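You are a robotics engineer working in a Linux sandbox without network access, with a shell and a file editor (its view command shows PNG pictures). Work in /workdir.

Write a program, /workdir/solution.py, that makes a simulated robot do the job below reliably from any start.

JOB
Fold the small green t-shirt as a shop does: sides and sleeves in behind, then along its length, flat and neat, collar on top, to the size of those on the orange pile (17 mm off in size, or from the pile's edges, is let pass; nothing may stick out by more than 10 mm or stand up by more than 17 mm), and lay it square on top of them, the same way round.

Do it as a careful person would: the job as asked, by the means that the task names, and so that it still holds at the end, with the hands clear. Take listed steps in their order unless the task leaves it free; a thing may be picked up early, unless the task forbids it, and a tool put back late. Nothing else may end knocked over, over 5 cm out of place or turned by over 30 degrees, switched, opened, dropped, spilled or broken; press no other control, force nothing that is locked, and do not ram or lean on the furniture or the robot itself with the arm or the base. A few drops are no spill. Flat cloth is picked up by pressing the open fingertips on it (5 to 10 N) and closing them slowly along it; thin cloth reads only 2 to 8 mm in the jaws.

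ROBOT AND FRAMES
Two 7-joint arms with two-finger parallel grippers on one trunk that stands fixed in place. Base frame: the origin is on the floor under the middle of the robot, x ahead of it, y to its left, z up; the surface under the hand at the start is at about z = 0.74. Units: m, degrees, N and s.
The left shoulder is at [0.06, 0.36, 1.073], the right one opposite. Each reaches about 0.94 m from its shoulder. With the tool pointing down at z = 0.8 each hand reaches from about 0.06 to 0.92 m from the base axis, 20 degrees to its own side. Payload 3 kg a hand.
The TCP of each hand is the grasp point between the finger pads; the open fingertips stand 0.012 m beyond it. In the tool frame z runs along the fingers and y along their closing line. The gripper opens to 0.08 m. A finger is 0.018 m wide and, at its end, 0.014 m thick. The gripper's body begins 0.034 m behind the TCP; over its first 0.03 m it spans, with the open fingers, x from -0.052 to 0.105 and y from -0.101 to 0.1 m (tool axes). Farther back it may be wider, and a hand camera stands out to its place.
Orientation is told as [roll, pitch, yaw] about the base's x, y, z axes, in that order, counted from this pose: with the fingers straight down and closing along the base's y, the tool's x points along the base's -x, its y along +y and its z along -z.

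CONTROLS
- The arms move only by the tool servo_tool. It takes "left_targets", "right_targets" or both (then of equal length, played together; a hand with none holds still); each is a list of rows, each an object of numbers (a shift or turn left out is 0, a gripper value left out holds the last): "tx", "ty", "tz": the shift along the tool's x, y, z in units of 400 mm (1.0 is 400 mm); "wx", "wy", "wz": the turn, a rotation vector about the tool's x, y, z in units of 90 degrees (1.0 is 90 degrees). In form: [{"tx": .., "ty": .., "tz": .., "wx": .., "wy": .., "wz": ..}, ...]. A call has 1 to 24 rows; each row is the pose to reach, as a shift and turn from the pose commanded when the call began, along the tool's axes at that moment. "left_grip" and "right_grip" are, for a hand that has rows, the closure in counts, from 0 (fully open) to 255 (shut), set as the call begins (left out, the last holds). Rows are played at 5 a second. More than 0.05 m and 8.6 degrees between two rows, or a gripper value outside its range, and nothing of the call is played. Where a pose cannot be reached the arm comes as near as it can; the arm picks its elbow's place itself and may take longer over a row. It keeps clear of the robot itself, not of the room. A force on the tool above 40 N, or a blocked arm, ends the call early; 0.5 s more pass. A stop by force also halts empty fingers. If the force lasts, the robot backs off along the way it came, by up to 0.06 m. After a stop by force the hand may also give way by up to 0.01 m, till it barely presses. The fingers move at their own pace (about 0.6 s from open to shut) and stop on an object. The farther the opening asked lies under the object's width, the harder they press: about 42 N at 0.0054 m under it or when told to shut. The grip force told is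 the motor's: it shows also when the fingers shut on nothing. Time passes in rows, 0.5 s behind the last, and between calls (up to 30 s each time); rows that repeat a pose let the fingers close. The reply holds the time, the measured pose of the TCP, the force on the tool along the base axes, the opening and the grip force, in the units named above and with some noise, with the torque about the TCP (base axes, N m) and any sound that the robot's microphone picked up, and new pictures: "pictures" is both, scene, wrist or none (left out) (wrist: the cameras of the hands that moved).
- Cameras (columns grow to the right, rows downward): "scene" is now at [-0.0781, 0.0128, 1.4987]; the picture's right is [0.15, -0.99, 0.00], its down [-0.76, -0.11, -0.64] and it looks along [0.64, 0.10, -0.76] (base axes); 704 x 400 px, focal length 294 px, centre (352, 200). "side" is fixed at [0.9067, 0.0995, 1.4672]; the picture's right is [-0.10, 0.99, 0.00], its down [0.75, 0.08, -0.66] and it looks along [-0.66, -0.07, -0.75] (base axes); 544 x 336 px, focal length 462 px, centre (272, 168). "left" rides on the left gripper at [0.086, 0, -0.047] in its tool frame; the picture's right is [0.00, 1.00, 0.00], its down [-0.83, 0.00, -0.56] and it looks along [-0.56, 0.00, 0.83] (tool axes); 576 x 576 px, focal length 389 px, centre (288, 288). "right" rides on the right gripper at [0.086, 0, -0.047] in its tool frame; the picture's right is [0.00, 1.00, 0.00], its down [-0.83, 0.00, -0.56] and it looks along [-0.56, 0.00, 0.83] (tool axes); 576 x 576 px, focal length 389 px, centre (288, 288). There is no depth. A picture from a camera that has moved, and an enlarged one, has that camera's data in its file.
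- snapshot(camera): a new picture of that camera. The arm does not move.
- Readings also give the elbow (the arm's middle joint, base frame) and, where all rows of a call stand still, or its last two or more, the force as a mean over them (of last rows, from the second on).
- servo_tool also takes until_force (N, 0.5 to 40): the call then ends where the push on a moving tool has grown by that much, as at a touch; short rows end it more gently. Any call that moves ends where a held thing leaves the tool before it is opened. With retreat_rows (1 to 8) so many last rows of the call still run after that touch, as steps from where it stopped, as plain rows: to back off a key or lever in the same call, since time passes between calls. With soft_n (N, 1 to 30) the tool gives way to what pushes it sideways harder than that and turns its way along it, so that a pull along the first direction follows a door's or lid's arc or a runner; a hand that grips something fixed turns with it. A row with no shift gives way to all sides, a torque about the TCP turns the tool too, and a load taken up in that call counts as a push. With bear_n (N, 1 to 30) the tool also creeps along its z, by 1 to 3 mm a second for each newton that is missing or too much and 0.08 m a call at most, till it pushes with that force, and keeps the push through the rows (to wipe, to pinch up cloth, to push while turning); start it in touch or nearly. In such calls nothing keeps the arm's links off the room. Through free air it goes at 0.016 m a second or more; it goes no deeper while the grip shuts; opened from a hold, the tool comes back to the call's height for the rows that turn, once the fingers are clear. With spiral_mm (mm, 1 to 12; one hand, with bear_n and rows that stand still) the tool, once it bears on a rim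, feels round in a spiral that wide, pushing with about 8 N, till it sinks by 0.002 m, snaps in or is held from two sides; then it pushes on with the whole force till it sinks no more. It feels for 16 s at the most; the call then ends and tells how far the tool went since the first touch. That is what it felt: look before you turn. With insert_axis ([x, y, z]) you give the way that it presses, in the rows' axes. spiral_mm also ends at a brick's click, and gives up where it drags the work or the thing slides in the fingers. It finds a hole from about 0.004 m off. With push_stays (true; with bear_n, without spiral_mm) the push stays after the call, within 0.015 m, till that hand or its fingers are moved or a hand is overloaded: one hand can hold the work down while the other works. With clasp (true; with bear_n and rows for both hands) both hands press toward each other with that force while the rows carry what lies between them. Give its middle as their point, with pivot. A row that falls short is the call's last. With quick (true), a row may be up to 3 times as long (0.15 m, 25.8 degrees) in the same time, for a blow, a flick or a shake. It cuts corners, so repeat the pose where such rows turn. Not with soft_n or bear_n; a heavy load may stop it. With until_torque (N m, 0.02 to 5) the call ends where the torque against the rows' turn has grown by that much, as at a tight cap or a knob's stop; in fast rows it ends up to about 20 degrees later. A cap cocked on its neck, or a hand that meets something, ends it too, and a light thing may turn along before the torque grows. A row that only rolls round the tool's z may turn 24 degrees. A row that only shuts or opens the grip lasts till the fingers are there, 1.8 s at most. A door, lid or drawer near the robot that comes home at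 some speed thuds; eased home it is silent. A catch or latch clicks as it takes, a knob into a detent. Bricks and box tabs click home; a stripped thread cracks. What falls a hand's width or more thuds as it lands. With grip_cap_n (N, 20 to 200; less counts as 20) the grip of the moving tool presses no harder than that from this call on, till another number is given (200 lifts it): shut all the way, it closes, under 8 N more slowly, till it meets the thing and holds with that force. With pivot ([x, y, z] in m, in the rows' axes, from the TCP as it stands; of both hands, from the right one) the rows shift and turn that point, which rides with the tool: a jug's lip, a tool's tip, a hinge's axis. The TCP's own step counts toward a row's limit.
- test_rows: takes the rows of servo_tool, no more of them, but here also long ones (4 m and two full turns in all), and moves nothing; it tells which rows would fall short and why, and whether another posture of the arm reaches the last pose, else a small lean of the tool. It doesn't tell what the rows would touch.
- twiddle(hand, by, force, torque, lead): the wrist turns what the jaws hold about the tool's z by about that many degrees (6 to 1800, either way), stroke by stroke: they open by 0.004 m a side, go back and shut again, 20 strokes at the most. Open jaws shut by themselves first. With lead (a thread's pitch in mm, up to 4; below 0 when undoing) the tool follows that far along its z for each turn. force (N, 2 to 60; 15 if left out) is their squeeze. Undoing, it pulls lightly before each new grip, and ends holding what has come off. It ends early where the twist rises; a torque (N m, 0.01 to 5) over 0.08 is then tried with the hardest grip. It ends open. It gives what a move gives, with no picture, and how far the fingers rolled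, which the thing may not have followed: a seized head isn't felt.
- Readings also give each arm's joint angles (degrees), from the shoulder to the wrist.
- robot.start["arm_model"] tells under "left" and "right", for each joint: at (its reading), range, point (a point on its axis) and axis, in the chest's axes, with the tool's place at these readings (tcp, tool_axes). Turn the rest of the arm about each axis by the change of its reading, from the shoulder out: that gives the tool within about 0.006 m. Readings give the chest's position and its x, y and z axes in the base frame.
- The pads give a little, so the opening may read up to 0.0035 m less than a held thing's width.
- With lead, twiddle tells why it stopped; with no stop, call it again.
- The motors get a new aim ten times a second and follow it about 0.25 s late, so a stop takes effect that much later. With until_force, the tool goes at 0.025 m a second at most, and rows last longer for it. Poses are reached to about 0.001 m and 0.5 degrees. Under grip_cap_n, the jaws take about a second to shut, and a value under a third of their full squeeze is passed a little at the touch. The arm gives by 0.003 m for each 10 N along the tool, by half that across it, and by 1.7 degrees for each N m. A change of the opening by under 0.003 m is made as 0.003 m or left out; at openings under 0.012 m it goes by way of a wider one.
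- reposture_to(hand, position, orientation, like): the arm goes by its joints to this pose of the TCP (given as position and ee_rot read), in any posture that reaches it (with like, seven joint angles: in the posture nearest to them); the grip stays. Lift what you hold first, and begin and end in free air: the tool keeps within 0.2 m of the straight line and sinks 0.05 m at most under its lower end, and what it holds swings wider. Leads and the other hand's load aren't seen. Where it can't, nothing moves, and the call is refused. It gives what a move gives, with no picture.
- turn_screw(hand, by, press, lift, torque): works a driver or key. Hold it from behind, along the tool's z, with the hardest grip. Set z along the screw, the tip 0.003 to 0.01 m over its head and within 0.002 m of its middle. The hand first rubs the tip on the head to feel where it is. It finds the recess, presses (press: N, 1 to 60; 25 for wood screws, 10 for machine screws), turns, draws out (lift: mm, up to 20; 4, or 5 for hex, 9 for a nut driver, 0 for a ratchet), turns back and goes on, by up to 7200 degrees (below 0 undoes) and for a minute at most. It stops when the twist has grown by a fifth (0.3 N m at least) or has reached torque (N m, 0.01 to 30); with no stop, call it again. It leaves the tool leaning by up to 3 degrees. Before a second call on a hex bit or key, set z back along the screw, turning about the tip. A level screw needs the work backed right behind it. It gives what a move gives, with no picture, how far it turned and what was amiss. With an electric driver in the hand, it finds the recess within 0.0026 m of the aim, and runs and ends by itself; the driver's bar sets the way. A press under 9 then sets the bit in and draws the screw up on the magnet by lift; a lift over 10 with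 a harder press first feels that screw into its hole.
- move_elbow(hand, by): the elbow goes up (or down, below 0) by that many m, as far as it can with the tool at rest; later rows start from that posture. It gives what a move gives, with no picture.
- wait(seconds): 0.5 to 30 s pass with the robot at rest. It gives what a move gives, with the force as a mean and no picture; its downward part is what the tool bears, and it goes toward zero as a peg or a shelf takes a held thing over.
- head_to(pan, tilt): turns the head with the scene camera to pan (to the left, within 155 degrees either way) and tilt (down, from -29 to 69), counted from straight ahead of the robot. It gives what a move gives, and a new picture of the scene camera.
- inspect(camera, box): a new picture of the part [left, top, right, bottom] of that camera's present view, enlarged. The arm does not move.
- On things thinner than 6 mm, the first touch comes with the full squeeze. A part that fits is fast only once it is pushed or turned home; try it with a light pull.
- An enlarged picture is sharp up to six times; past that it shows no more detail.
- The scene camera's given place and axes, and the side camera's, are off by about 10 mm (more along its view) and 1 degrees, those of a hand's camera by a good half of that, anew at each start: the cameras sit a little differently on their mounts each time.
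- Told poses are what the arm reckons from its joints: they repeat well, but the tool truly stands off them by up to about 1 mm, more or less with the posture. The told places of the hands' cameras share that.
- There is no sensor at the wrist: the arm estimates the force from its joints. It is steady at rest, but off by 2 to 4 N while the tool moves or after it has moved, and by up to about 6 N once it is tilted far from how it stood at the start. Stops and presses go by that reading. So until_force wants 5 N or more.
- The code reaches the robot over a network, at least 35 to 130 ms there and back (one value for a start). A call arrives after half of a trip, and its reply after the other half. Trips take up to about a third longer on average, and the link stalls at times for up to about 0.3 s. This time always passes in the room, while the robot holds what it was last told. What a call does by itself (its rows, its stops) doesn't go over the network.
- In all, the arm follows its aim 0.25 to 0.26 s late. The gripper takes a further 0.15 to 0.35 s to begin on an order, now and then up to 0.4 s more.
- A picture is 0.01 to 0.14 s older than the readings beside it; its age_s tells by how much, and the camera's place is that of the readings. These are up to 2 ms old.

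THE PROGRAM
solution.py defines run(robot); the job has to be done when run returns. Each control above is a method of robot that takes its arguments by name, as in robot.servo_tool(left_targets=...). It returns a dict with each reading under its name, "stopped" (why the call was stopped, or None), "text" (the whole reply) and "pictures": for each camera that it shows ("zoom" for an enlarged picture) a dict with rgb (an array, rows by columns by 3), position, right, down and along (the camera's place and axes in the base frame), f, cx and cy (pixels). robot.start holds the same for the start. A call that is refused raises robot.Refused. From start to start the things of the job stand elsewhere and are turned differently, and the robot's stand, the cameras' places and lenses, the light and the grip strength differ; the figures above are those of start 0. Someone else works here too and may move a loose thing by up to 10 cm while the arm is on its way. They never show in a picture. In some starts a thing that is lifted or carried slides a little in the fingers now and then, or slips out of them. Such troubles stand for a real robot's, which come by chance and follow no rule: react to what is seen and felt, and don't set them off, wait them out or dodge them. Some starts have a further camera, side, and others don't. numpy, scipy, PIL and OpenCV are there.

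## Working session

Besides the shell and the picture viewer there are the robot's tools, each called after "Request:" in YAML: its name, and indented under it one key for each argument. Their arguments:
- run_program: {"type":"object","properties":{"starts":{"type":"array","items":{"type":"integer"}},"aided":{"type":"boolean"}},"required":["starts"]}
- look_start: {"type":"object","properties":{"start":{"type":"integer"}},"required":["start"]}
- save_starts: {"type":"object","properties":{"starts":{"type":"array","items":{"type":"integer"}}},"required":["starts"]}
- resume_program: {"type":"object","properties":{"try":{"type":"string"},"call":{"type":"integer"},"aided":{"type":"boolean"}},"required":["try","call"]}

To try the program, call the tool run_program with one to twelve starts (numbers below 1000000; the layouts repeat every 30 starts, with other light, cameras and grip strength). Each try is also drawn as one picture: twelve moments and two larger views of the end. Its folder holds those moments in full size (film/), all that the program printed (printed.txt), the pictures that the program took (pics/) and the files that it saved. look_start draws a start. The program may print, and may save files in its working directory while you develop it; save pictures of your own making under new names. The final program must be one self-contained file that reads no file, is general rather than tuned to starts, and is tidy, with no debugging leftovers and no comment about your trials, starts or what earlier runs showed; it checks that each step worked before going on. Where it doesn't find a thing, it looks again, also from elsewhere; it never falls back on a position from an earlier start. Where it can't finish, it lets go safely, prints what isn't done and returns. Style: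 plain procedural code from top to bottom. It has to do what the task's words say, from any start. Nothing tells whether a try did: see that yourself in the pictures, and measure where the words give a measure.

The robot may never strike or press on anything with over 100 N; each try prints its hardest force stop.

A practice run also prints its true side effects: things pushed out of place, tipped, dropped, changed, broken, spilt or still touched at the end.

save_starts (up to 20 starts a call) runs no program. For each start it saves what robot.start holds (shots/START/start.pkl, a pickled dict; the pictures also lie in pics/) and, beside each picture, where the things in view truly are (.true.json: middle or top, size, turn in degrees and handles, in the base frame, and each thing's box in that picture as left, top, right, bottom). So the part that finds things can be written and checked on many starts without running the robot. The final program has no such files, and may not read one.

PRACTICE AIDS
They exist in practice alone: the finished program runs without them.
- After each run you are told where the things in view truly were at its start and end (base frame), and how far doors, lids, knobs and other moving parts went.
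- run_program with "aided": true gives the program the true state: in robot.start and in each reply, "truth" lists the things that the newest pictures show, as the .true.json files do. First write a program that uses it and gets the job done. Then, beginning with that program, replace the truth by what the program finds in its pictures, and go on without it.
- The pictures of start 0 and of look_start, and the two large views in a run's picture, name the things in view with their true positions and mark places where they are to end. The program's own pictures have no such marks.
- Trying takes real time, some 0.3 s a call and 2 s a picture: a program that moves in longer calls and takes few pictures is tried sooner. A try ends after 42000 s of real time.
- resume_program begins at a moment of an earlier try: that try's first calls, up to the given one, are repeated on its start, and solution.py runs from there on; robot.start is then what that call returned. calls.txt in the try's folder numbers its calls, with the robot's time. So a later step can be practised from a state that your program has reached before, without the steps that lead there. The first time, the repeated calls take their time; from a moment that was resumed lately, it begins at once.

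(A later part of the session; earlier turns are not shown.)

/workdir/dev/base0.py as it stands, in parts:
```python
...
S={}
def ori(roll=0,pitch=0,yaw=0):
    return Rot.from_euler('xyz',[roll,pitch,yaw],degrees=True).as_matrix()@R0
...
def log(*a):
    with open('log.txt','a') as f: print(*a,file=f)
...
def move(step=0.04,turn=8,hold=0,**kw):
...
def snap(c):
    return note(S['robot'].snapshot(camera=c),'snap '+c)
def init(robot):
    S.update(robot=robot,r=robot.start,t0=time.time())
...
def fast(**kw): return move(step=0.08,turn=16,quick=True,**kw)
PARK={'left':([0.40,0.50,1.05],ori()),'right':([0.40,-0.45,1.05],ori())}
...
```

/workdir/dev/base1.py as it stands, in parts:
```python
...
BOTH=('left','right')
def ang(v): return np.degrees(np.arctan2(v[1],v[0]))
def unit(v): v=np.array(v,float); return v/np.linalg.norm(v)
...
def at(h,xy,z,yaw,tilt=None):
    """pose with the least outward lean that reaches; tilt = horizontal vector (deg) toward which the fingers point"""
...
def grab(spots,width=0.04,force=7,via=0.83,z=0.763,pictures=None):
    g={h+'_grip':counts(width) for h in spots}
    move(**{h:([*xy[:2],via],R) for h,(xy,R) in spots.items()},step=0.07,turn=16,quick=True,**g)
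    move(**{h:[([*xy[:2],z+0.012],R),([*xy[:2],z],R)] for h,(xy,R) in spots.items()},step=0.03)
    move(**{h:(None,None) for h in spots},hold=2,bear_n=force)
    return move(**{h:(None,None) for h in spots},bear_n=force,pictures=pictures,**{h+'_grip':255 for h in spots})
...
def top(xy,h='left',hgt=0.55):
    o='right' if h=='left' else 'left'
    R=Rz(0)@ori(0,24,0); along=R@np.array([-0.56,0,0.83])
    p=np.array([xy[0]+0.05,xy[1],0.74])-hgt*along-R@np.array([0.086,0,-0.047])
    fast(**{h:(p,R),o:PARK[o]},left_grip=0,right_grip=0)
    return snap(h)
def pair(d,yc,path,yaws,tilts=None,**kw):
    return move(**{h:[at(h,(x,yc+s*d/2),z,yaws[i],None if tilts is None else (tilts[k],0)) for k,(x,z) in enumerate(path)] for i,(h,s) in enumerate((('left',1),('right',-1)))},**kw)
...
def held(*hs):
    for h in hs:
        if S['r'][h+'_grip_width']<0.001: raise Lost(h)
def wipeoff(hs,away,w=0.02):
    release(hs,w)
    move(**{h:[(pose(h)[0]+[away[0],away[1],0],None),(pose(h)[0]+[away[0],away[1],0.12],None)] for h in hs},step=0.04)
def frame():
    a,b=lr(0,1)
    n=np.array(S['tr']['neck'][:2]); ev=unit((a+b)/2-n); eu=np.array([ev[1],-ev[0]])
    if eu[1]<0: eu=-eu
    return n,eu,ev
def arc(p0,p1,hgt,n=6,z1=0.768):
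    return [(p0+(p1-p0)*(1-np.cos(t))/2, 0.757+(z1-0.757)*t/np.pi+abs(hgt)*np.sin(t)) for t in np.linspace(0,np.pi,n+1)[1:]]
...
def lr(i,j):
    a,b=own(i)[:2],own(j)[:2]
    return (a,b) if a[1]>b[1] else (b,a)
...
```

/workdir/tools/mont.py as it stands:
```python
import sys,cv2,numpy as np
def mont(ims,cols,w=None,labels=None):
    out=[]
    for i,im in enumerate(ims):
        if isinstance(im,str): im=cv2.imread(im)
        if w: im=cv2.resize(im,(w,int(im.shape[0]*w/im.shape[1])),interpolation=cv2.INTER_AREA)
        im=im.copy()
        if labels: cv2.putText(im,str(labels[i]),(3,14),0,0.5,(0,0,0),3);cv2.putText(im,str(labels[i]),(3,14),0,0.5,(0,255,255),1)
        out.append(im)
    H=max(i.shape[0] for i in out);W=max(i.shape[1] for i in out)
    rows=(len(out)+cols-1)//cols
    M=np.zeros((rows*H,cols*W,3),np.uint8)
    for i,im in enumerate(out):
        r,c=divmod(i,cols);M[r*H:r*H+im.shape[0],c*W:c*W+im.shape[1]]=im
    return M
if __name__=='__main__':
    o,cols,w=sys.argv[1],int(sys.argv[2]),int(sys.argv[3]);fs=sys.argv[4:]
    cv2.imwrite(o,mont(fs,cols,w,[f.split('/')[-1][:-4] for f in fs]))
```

```bash
cd /workdir; sed -i 's/185\/np.percentile(im,80)/185\/max(np.percentile(im,80),50)/' tools/tops.py; python tools/tops.py view/a.png '012_*' 6 300 0,1; python tools/sheet.py view/b.png '012_start23,012_start83,012_start113,012_start53' 4 330 s 0,2; grep -v '^    q' runs/012_start23/log.txt | cut -c1-230 | sed -n 5,18p
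```

```text
[5] servo t=7.7 wall=71 stop=None l:[0.6404, 0.0094, 0.756] [0.0, -0.2, -60.7] F[-2.4, 0.9, 6.3] w0.0034 r:[0.3995, -0.4495, 1.05] [0.0, 0.0, 0.3] F[-1.1, 0.2, 1.3] w0.08
[6] servo t=13.8 wall=188 stop=None l:[0.4985, 0.2746, 1.0033] [0.1, 0.1, 0.2] F[1.2, 1.8, 0.5] w0.0034 r:[0.4553, -0.1312, 1.0176] [-1.6, 9.7, 41.4] F[-0.2, 0.1, -0.7] w0.08
[7] servo t=15.7 wall=226 stop=None l:[0.4982, 0.3787, 0.9477] [0.1, 0.1, 0.2] F[1.2, -0.8, 0.3] w0.0034 r:[0.4792, 0.0065, 1.0025] [0.1, 14.1, 59.6] F[0.4, 0.4, 1.8] w0.08
    truth {'own_corners': [[0.518, 0.228, 0.746], [0.395, 0.043, 0.75], [0.439, 0.121, 0.753], [0.48, 0.383, 0.92]], 'neck': [0.55, 0.316, 0.761], 'lies_open': 0.27, 'top_z': 0.958}
[8] servo t=17.8 wall=260 stop=None l:[0.499, 0.3784, 0.9469] [0.1, 0.1, 0.2] F[0.8, 0.1, 0.0] w0.0034 r:[0.4393, 0.1357, 0.831] [0.0, 0.0, 0.2] F[-1.0, -0.1, 2.1] w0.0399
[9] servo t=19.0 wall=282 stop=None l:[0.4989, 0.3785, 0.9469] [0.1, 0.1, 0.2] F[0.8, -0.6, 1.0] w0.0034 r:[0.439, 0.1354, 0.7634] [0.1, -0.1, 0.2] F[0.0, 0.7, 3.2] w0.0399
[10] servo t=20.1 wall=310 stop=None l:[0.4989, 0.3784, 0.9469] [0.1, 0.1, 0.2] F[0.9, -0.7, 0.9] w0.0034 r:[0.4389, 0.1355, 0.7614] [0.2, -0.1, 0.2] F[0.6, 0.8, 5.8] w0.0399
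[11] servo t=21.9 wall=363 stop=None l:[0.4989, 0.3784, 0.9468] [0.1, 0.1, 0.2] F[0.8, -0.9, 0.9] w0.0034 r:[0.439, 0.1359, 0.7605] [0.4, 0.1, 0.1] F[-0.2, -0.3, 6.8] w0.0084
[12] servo t=24.0 wall=432 stop=None l:[0.5505, 0.3569, 1.1012] [0.1, -0.1, -0.3] F[-0.6, -5.2, -1.4] w0.0034 r:[0.5473, -0.0185, 1.0997] [-0.1, -0.2, -0.1] F[-0.1, 6.7, 0.2] w0.008
[13] servo t=25.5 wall=472 stop=stopped in row 4 (left hand): the force on the tool changed  l:[0.55, 0.364, 1.1017] [0.0, -0.2, 0.0] F[-0.9, -5.7, -1.7] w0.0034 r:[0.5468, -0.0255, 1.1016] [0.4, -0.2, 0.3] F[0.5, 8.6, 1.1] w0.008
    TXT stopped in row 4 (left hand): the force on the tool changed by as much as was asked; the commanded pose now lies on the row's line, as far along as the tool got
    truth {'own_corners': [[0.597, 0.076, 1.039], [0.5, -0.056, 1.012], [0.548, -0.028, 1.083], [0.53, 0.368, 1.073]], 'neck': [0.61, 0.188, 1.01], 'lies_open': 0.28, 'top_z': 1.115}
[14] servo t=29.6 wall=586 stop=None l:[0.7192, 0.3595, 0.7672] [-0.1, -0.1, -0.1] F[0.8, -8.1, 0.7] w0.0034 r:[0.7207, -0.0249, 0.7689] [-0.3, 0.1, -0.4] F[-1.4, 6.1, 1.0] w0.008
[15] servo t=32.1 wall=630 stop=None l:[0.7191, 0.3615, 0.7661] [-0.1, -0.1, -0.1] F[-1.3, 1.0, -0.8] w0.0304 r:[0.7202, -0.0251, 0.7679] [-0.7, 0.1, -0.2] F[-0.3, -0.2, 1.6] w0.0298
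```

View /workdir/view/a.png

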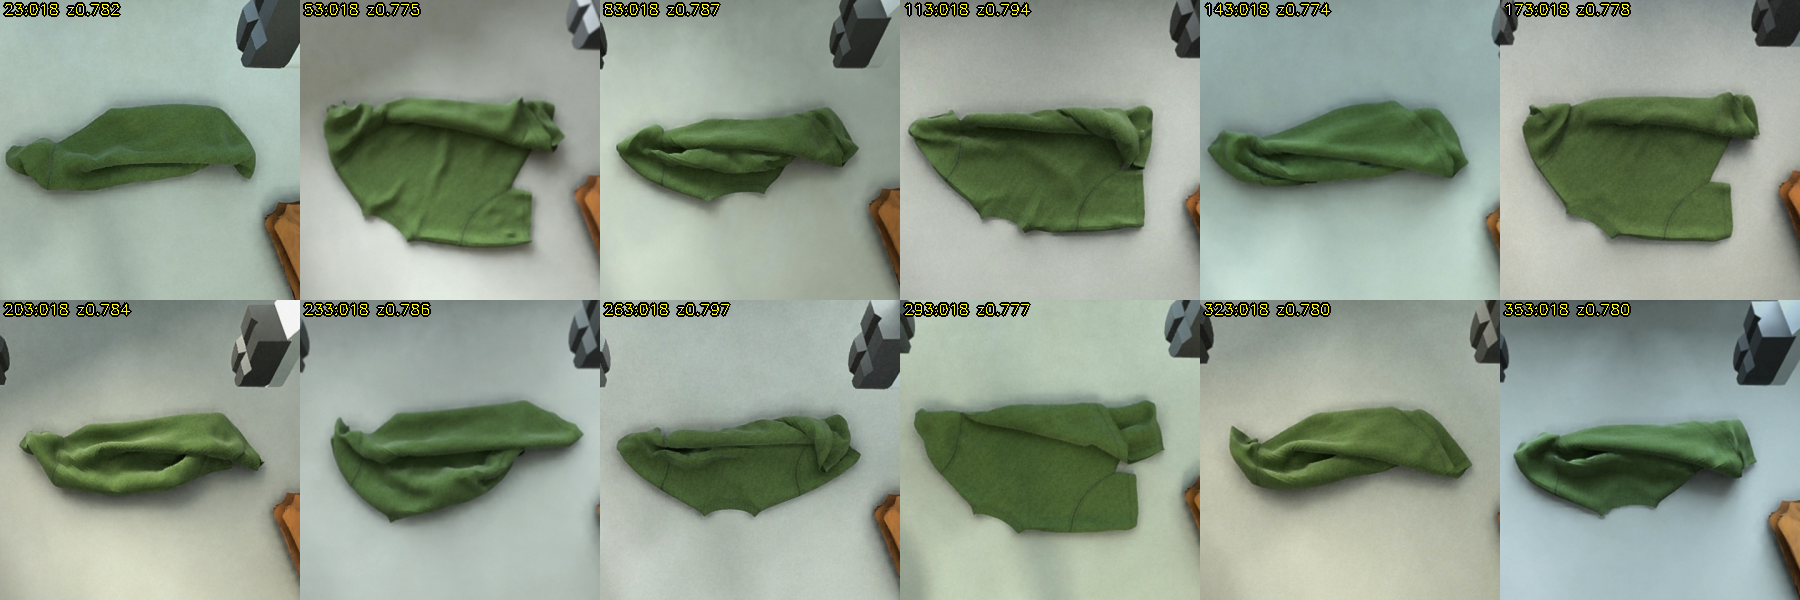

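```bash
cd /workdir; grep -A1 'snap' runs/011_start300/log.txt | grep truth | head -4; sed -n 27,31p runs/011_start300/calls.txt
cat > dev/e11.py <<'E'
def run(robot):
    init(robot); S['r']=robot.wait(seconds=0.5); S['n']=100
    try: job(robot)
    except Lost as e: log('LOST',e)
def job(robot):
    yc=0.07
    top([0.58,0.13])
    a,b=lr(0,1)
    eu=unit(a-b); ev=np.array([-eu[1],eu[0]])
    a,b=a-0.018*eu-0.012*ev,b+0.018*eu-0.012*ev
    phi=ang(a-b)-90
    grab({'left':(a,ori(0,0,phi-90)),'right':(b,ori(0,0,phi+90))}); held(*BOTH)
    d=np.linalg.norm(a-b)
    pair(d,0.10,[(0.40,0.80)],(-90,90),step=0.03)
    pair(d,0.08,[(0.36,0.77),(0.335,0.759)],(-90,90),step=0.03)
    wipeoff(BOTH,(-0.05,0))
    top([0.55,yc])
    n,eu,ev=frame(); P=lambda u,v:n+u*eu+v*ev
    phi=ang(eu)-90; a=0.102
    for s,h in((1,'left'),(-1,'right')):
        i=0 if s>0 else 1
        for part in('cuff','hem'):
            c=lr(2,3)[i]-s*0.016*eu+0.012*ev if part=='cuff' else lr(0,1)[i]-s*0.012*eu-0.022*ev
            u,v=s*(c-n)@eu,(c-n)@ev
            if part=='cuff': u1,v1=2*a-0.229,0.127
            else: u1,v1=2*a-0.148,0.403
            g=h
            o='right' if g=='left' else 'left'
            fast(**{g:at(g,c,0.93,phi),o:PARK[o]})
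            grab({g:(c,at(g,c,0.76,phi)[1])},width=0.04,via=0.8); held(g)
            z1=0.763+(0.004 if s<0 and part=='cuff' else 0)
            move(**{g:[at(g,p,z,phi) for p,z in arc(c,P(s*(u1+0.012),v1),(u-u1)/2*0.85,z1=z1)]},step=0.04)
            wipeoff([g],-s*0.06*eu,w=0.012)
            top([0.55,yc])
    n=np.array(S['tr']['neck'][:2])
    u=0.08
    us={'left':u,'right':-u}; yaw={'left':phi-90,'right':phi+90}
    fast(**{h:([*P(u,0.03),0.85],ori(0,0,yaw[h])) for h,u in us.items()})
    grab({h:(P(u,0.034),ori(0,0,yaw[h])) for h,u in us.items()},width=0.045,z=0.768,pictures='wrist'); held(*BOTH)
    c=np.array([0.58,yc]); e=np.array([-1.,0]); py=0
    def both(path,**kw): return move(**{h:[at(h,m+us[h]*np.array([-np.sin(np.radians(y)),np.cos(np.radians(y))]),z,y+(-90 if h=='left' else 90)) for m,z,y in path] for h in BOTH},**kw)
    both([(P(0,0.08),0.88,phi),(P(0,0.22),1.05,phi),(c+0.075*e,1.19,py)],step=0.04,hold=4,pictures='scene')
    both([(c+0.075*e,1.123,py),(c-0.125*e,0.933,py)],step=0.04,pictures='scene')
    both([(c-0.06*e,0.913,py),(c+0.04*e,0.808,py),(c+0.08*e,0.775,py)],step=0.04,pictures='both'); held(*BOTH)
    wipeoff(BOTH,0.05*e,w=0.015)
    top(c,'left',0.45)
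    snap('scene')
E
cat dev/base0.py dev/base1.py dev/e11.py > solution.py
```

```text
    truth {'own_corners': [[0.621, -0.085, 0.751], [0.702, 0.214, 0.742], [0.405, 0.372, 0.756], [0.367, -0.07, 0.761]], 'neck': [0.465, 0.146, 0.746], 'lies_open': 0.73, 'top_z': 0.765}
    truth {'own_corners': [[0.371, -0.03, 0.743], [0.368, 0.287, 0.751], [0.7, 0.384, 0.746], [0.721, -0.083, 0.755]], 'neck': [0.791, 0.151, 0.742], 'lies_open': 0.99, 'top_z': 0.759}
    truth {'own_corners': [[0.37, -0.022, 0.743], [0.371, 0.177, 0.754], [0.709, 0.133, 0.752], [0.718, -0.082, 0.754]], 'neck': [0.788, 0.156, 0.742], 'lies_open': 0.76, 'top_z': 0.776}
    truth {'own_corners': [[0.365, 0.059, 0.751], [0.372, 0.171, 0.754], [0.709, 0.127, 0.751], [0.712, 0.1, 0.768]], 'neck': [0.788, 0.147, 0.742], 'lies_open': 0.58, 'top_z': 0.781}
27 58.2 s servo_tool
28 58.2 s snapshot
29 61.5 s servo_tool
30 64.0 s servo_tool
31 64.9 s servo_tool
```

Request:
resume_program:
  try: "011_start300"
  call: 29
  aided: true

```text
start 300: the program ran to its end; ended at 171 s after 58 calls; force stops 0; side effects: baking tee is still touched; picture: runs/013_start300/film.png
truly, at the start (base frame, m): small green t-shirt middle [0.542, 0.08, 0.766], its own corners (two of the hem, then the upper outer ends) [[0.559, 0.072, 0.741], [0.529, 0.132, 0.741], [0.51, 0.169, 0.745], [0.603, 0.002, 0.741]], the middle of its top edge [0.549, 0.194, 0.741], 24% lying open; folded orange t-shirt middle [0.535, -0.307, 0.771], turned -101.0 degrees; folded orange t-shirt middle [0.545, -0.309, 0.75], turned -103.0 degrees
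truly, at the end (base frame, m): small green t-shirt middle [0.536, 0.103, 0.749], its own corners (two of the hem, then the upper outer ends) [[0.323, 0.026, 0.76], [0.308, 0.127, 0.756], [0.567, 0.082, 0.758], [0.616, 0.16, 0.77]], the middle of its top edge [0.736, 0.135, 0.742], 45% lying open; folded orange t-shirt middle [0.545, -0.309, 0.75], turned -103.0 degrees; folded orange t-shirt middle [0.535, -0.307, 0.771], turned -101.0 degrees
```

```bash
cd /workdir; ls -d runs/013*; grep -E 'TXT|LOST' runs/013_start300/log.txt | cut -c1-200; python tools/sheet.py view/a.png '013_start300' 5 380 tsw;  grep -A1 'snap' runs/013_start300/log.txt | grep truth
```

```text
runs/013_start300
    TXT left hand out of reach, approached as far as the arm can: row 4 (row 4: joint 4 at its end (1 is at the shoulder); short by 0.028 m and 0.0 degrees)
    TXT left hand out of reach, approached as far as the arm can: row 1 (row 1: joint 4 at its end (1 is at the shoulder); short by 0.074 m and 13.0 degrees)
    TXT left hand out of reach, approached as far as the arm can: row 1 (row 1: the arm would meet the robot's body; short by 0.065 m and 16.0 degrees)
LOST left
    truth {'own_corners': [[0.371, -0.03, 0.743], [0.368, 0.287, 0.751], [0.7, 0.384, 0.746], [0.721, -0.083, 0.755]], 'neck': [0.791, 0.151, 0.742], 'lies_open': 0.99, 'top_z': 0.759}
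    truth {'own_corners': [[0.32, -0.077, 0.742], [0.312, 0.233, 0.748], [0.643, 0.343, 0.747], [0.657, -0.128, 0.755]], 'neck': [0.733, 0.106, 0.742], 'lies_open': 0.98, 'top_z': 0.759}
    truth {'own_corners': [[0.312, -0.073, 0.738], [0.325, 0.15, 0.75], [0.556, 0.037, 0.764], [0.645, -0.158, 0.755]], 'neck': [0.738, 0.072, 0.742], 'lies_open': 0.69, 'top_z': 0.78}
    truth {'own_corners': [[0.306, -0.067, 0.718], [0.304, 0.093, 0.754], [0.538, 0.046, 0.764], [0.627, -0.153, 0.755]], 'neck': [0.72, 0.078, 0.742], 'lies_open': 0.66, 'top_z': 0.78}
    truth {'own_corners': [[0.311, -0.006, 0.761], [0.301, 0.098, 0.752], [0.55, 0.082, 0.756], [0.602, 0.163, 0.77]], 'neck': [0.723, 0.137, 0.742], 'lies_open': 0.46, 'top_z': 0.772}
    truth {'own_corners': [[0.309, 0.066, 0.76], [0.304, 0.127, 0.754], [0.549, 0.085, 0.756], [0.604, 0.163, 0.769]], 'neck': [0.723, 0.137, 0.742], 'lies_open': 0.43, 'top_z': 0.775}
```

View /workdir/view/a.png

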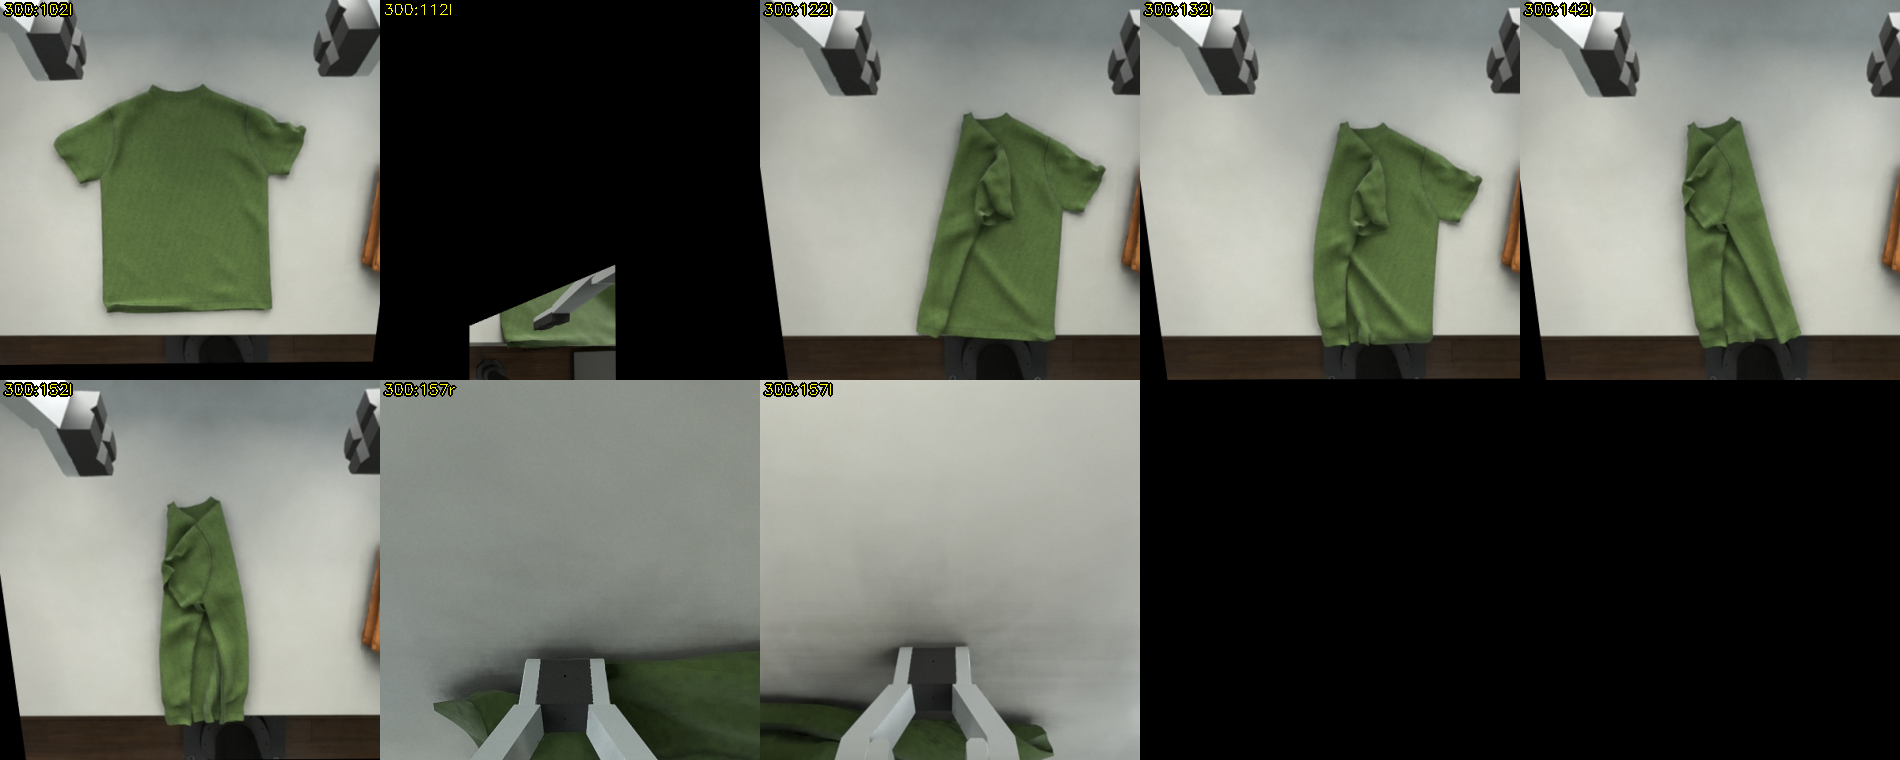

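```bash
cd /workdir; ls; ls dev tools runs; cat dev/base0.py dev/base1.py
```

```text
dev
pics
runs
shots
solution.py
start0
tools
view
dev:
base0.py
base1.py
e1.py
e10.py
e11.py
e2.py
e3.py
e4.py
e5.py
e6.py
e7.py
e8.py
e9.py

runs:
003_start0
004_start0
004_start30
004_start60
004_start90
005_start0
005_start14
005_start16
005_start22
005_start23
005_start26
005_start28
005_start3
005_start30
005_start6
005_start60
005_start90
006_start0
006_start120
006_start150
006_start30
006_start60
006_start90
007_start0
007_start120
007_start150
007_start30
007_start60
007_start90
008_start0
008_start120
008_start150
008_start180
008_start210
008_start240
008_start270
008_start30
008_start300
008_start330
008_start60
008_start90
009_start60
010_start60
011_start0
011_start120
011_start150
011_start180
011_start30
011_start300
011_start330
011_start570
011_start60
011_start600
011_start630
011_start90
012_start113
012_start143
012_start173
012_start203
012_start23
012_start233
012_start263
012_start293
012_start323
012_start353
012_start53
012_start83
013_start300

tools:
cal1.py
g.py
ik.py
mc.py
mont.py
sheet.py
tops.py
import time, json, pickle, os
import numpy as np, cv2
from scipy.spatial.transform import Rotation as Rot, Slerp
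R0=np.diag([-1.,1.,-1.])
S={}
def ori(roll=0,pitch=0,yaw=0):
    return Rot.from_euler('xyz',[roll,pitch,yaw],degrees=True).as_matrix()@R0
def pose(h):
    r=S['r']; return np.array(r[h+'_position']),ori(*r[h+'_ee_rot'])
def log(*a):
    with open('log.txt','a') as f: print(*a,file=f)
def note(r,tag=''):
    if 'left_position' in r: S['r']=r
    S['n']=S.get('n',0)+1
    q=S['r']
    log(f"[{S['n']}] {tag} t={q['time']} wall={time.time()-S['t0']:.0f} stop={str(r.get('stopped'))[:60]}", *[f"{h[0]}:{q[h+'_position']} {q[h+'_ee_rot']} F{q[h+'_ft_force']} w{q[h+'_grip_width']}" for h in('left','right')])
    for ln in r['text'].split('\n'):
        if not ln.startswith(('time:','left_','right_','chest','head pan','taken')) and 'allow a turn' not in ln: log('    TXT',ln[:250])
    if 'left_joint angles' in r: log('    q',r['left_joint angles'],r['right_joint angles'])
    if r.get('truth'):
        for t in r['truth']:
            if 'green' in t['name']: S['tr']=t
    if r.get('pictures'):
        pickle.dump({k:(v if k!='pictures' else {c:{a:(b if a!='rgb' else cv2.imencode('.jpg',b[...,::-1],[1,97])[1]) for a,b in p.items()} for c,p in v.items()}) for k,v in r.items()},open(f"r{S['n']:03d}.pkl",'wb'))
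        for t in r.get('truth') or []:
            if 'green' in t['name']: log('    truth',{k:t[k] for k in('own_corners','neck','lies_open','top_z')})
    return r
def move(step=0.04,turn=8,hold=0,**kw):
    step*=0.98
    robot=S['robot']
    ways={h:kw.pop(h) for h in('left','right') if h in kw}
    ways={h:[pose(h)]+(w if isinstance(w,list) else [w]) for h,w in ways.items()}
    for h,w in ways.items():
        for i in range(1,len(w)):
            w[i]=(np.array(w[i][0],float) if w[i][0] is not None else w[i-1][0], w[i][1] if w[i][1] is not None else w[i-1][1])
    seq={h:[] for h in ways}
    for i in range(1,len(next(iter(ways.values())))):
        n=1
        for w in ways.values():
            n=max(n,int(np.ceil(np.linalg.norm(w[i][0]-w[i-1][0])/step)),int(np.ceil(np.degrees(Rot.from_matrix(w[i-1][1].T@w[i][1]).magnitude())/turn)))
        for h,w in ways.items():
            rv=Rot.from_matrix(w[i-1][1].T@w[i][1]).as_rotvec()
            for k in range(1,n+1):
                seq[h].append((w[i-1][0]+(w[i][0]-w[i-1][0])*k/n,w[i-1][1]@Rot.from_rotvec(rv*k/n).as_matrix()))
    for h in seq: seq[h]+=[seq[h][-1]]*hold
    N=len(next(iter(seq.values())))
    pics=kw.pop('pictures',None)
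    base={h:pose(h) for h in seq}
    for a in range(0,N,24):
        args=dict(kw)
        for h in seq:
            p0,Q=base[h]; rows=[]
            for p,R in seq[h][a:a+24]:
                t=Q.T@(p-p0)/0.4; w=Rot.from_matrix(Q.T@R).as_rotvec()/(np.pi/2)
                rows.append(dict(zip(('tx','ty','tz','wx','wy','wz'),map(float,(*t,*w)))))
            args[h+'_targets']=rows; base[h]=seq[h][a:a+24][-1]
        if pics and a+24>=N: args['pictures']=pics
        r=note(robot.servo_tool(**args),'servo')
        if r['stopped']: break
    return r
def snap(c):
    return note(S['robot'].snapshot(camera=c),'snap '+c)
def init(robot):
    S.update(robot=robot,r=robot.start,t0=time.time())
def startno():
    return int(os.getcwd().split('start')[-1].split('_')[0])
def camdown(yaw=0):
    return Rot.from_euler('z',yaw,degrees=True).as_matrix()@ori(0,34,0)

def Rz(a): return Rot.from_euler('z',a,degrees=True).as_matrix()
def counts(w): return int(round(255*(1-w/0.08)))
def pinch(spots,width=0.04,force=7,via=0.83,pictures=None):
    g={h+'_grip':counts(width) for h in spots}
    move(**{h:([*xy[:2],via],R) for h,(xy,R) in spots.items()},step=0.07,turn=16,quick=True,**g)
    move(**{h:[([*xy[:2],0.775],R),([*xy[:2],0.763],R)] for h,(xy,R) in spots.items()},step=0.03)
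    move(**{h:(None,None) for h in spots},hold=2,bear_n=force)
    return move(**{h:(None,None) for h in spots},bear_n=force,pictures=pictures,**{h+'_grip':255 for h in spots})
def release(hs,w=0.025):
    move(**{h:(None,None) for h in hs},**{h+'_grip':counts(w) for h in hs})
def over(xy,h=0.55,yaw=0,lean=10):
    R=Rz(yaw)@ori(0,34-lean,0)
    along=R@np.array([-0.56,0,0.83])
    return np.array([*xy[:2],0.74])-h*along-R@np.array([0.086,0,-0.047]),R
def fast(**kw): return move(step=0.08,turn=16,quick=True,**kw)
PARK={'left':([0.40,0.50,1.05],ori()),'right':([0.40,-0.45,1.05],ori())}
def look(xy,h='left',**kw):
    o='right' if h=='left' else 'left'
    fast(**{h:over(xy,**kw),o:PARK[o]})
    return snap(h)
def own(i): return np.array(S['tr']['own_corners'][i])
SH={'left':np.array([0.06,0.36,1.073]),'right':np.array([0.06,-0.36,1.073])}
BOTH=('left','right')
def ang(v): return np.degrees(np.arctan2(v[1],v[0]))
def unit(v): v=np.array(v,float); return v/np.linalg.norm(v)
def span(h,p,R):
    z=R[:,2]; f=np.array(p)-0.207*z; d=SH[h]-f; q=d-(d@z)*z
    return np.linalg.norm(f+0.088*unit(q)-SH[h])
def at(h,xy,z,yaw,tilt=None):
    """pose with the least outward lean that reaches; tilt = horizontal vector (deg) toward which the fingers point"""
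    p=np.array([xy[0],xy[1],z]); R=ori(0,0,yaw)
    if tilt is not None: R=Rot.from_rotvec([tilt[1],-tilt[0],0],degrees=True).as_matrix()@R
    r=unit((p-SH[h])[:2])
    for a in range(0,71,2):
        Q=Rot.from_rotvec([r[1]*a,-r[0]*a,0],degrees=True).as_matrix()@R
        if span(h,p,Q)<0.685: break
    return p,Q
def grab(spots,width=0.04,force=7,via=0.83,z=0.763,pictures=None):
    g={h+'_grip':counts(width) for h in spots}
    move(**{h:([*xy[:2],via],R) for h,(xy,R) in spots.items()},step=0.07,turn=16,quick=True,**g)
    move(**{h:[([*xy[:2],z+0.012],R),([*xy[:2],z],R)] for h,(xy,R) in spots.items()},step=0.03)
    move(**{h:(None,None) for h in spots},hold=2,bear_n=force)
    return move(**{h:(None,None) for h in spots},bear_n=force,pictures=pictures,**{h+'_grip':255 for h in spots})
def letgo(hs,away,w=0.03,up=0.13):
    release(hs,w)
    move(**{h:[(pose(h)[0]+[away[0],away[1],0.015],None),(pose(h)[0]+[away[0],away[1],up],None)] for h in hs},step=0.05)
def top(xy,h='left',hgt=0.55):
    o='right' if h=='left' else 'left'
    R=Rz(0)@ori(0,24,0); along=R@np.array([-0.56,0,0.83])
    p=np.array([xy[0]+0.05,xy[1],0.74])-hgt*along-R@np.array([0.086,0,-0.047])
    fast(**{h:(p,R),o:PARK[o]},left_grip=0,right_grip=0)
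    return snap(h)
def pair(d,yc,path,yaws,tilts=None,**kw):
    return move(**{h:[at(h,(x,yc+s*d/2),z,yaws[i],None if tilts is None else (tilts[k],0)) for k,(x,z) in enumerate(path)] for i,(h,s) in enumerate((('left',1),('right',-1)))},**kw)
def stretch(d0,d1,x,yc,z,yaws):
    pair(d0,yc,[(x,z)],yaws,step=0.05)
    pair(d1,yc,[(x,z)],yaws,step=0.005,until_force=5,pictures='scene')
    return np.linalg.norm(pose('left')[0]-pose('right')[0])-0.01
def pile():
    o=max([a for a in S['robot'].start['truth'] if 'orange' in a['name']],key=lambda a:a['centre'][2])
    a=np.radians(o['yaw']+90); return np.array(o['centre'][:2]),np.array([np.cos(a),np.sin(a)])
class Lost(Exception): pass
def held(*hs):
    for h in hs:
        if S['r'][h+'_grip_width']<0.001: raise Lost(h)
def wipeoff(hs,away,w=0.02):
    release(hs,w)
    move(**{h:[(pose(h)[0]+[away[0],away[1],0],None),(pose(h)[0]+[away[0],away[1],0.12],None)] for h in hs},step=0.04)
def frame():
    a,b=lr(0,1)
    n=np.array(S['tr']['neck'][:2]); ev=unit((a+b)/2-n); eu=np.array([ev[1],-ev[0]])
    if eu[1]<0: eu=-eu
    return n,eu,ev
def arc(p0,p1,hgt,n=6,z1=0.768):
    return [(p0+(p1-p0)*(1-np.cos(t))/2, 0.757+(z1-0.757)*t/np.pi+abs(hgt)*np.sin(t)) for t in np.linspace(0,np.pi,n+1)[1:]]
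def tip(v,a): return Rot.from_rotvec([v[1]*a,-v[0]*a,0],degrees=True).as_matrix()
def lr(i,j):
    a,b=own(i)[:2],own(j)[:2]
    return (a,b) if a[1]>b[1] else (b,a)
def heaptip():
    t=[t for t in S['robot'].start['truth'] if 'green' in t['name']][0]
    c=complex(*t['centre'][:2]); q=(complex(*t['own_corners'][3][:2])-c)/complex(0.061,-0.078)
    p=c+q*complex(0.08,-0.088)
    return np.array([p.real,p.imag]),np.degrees(np.angle(q))-45
```

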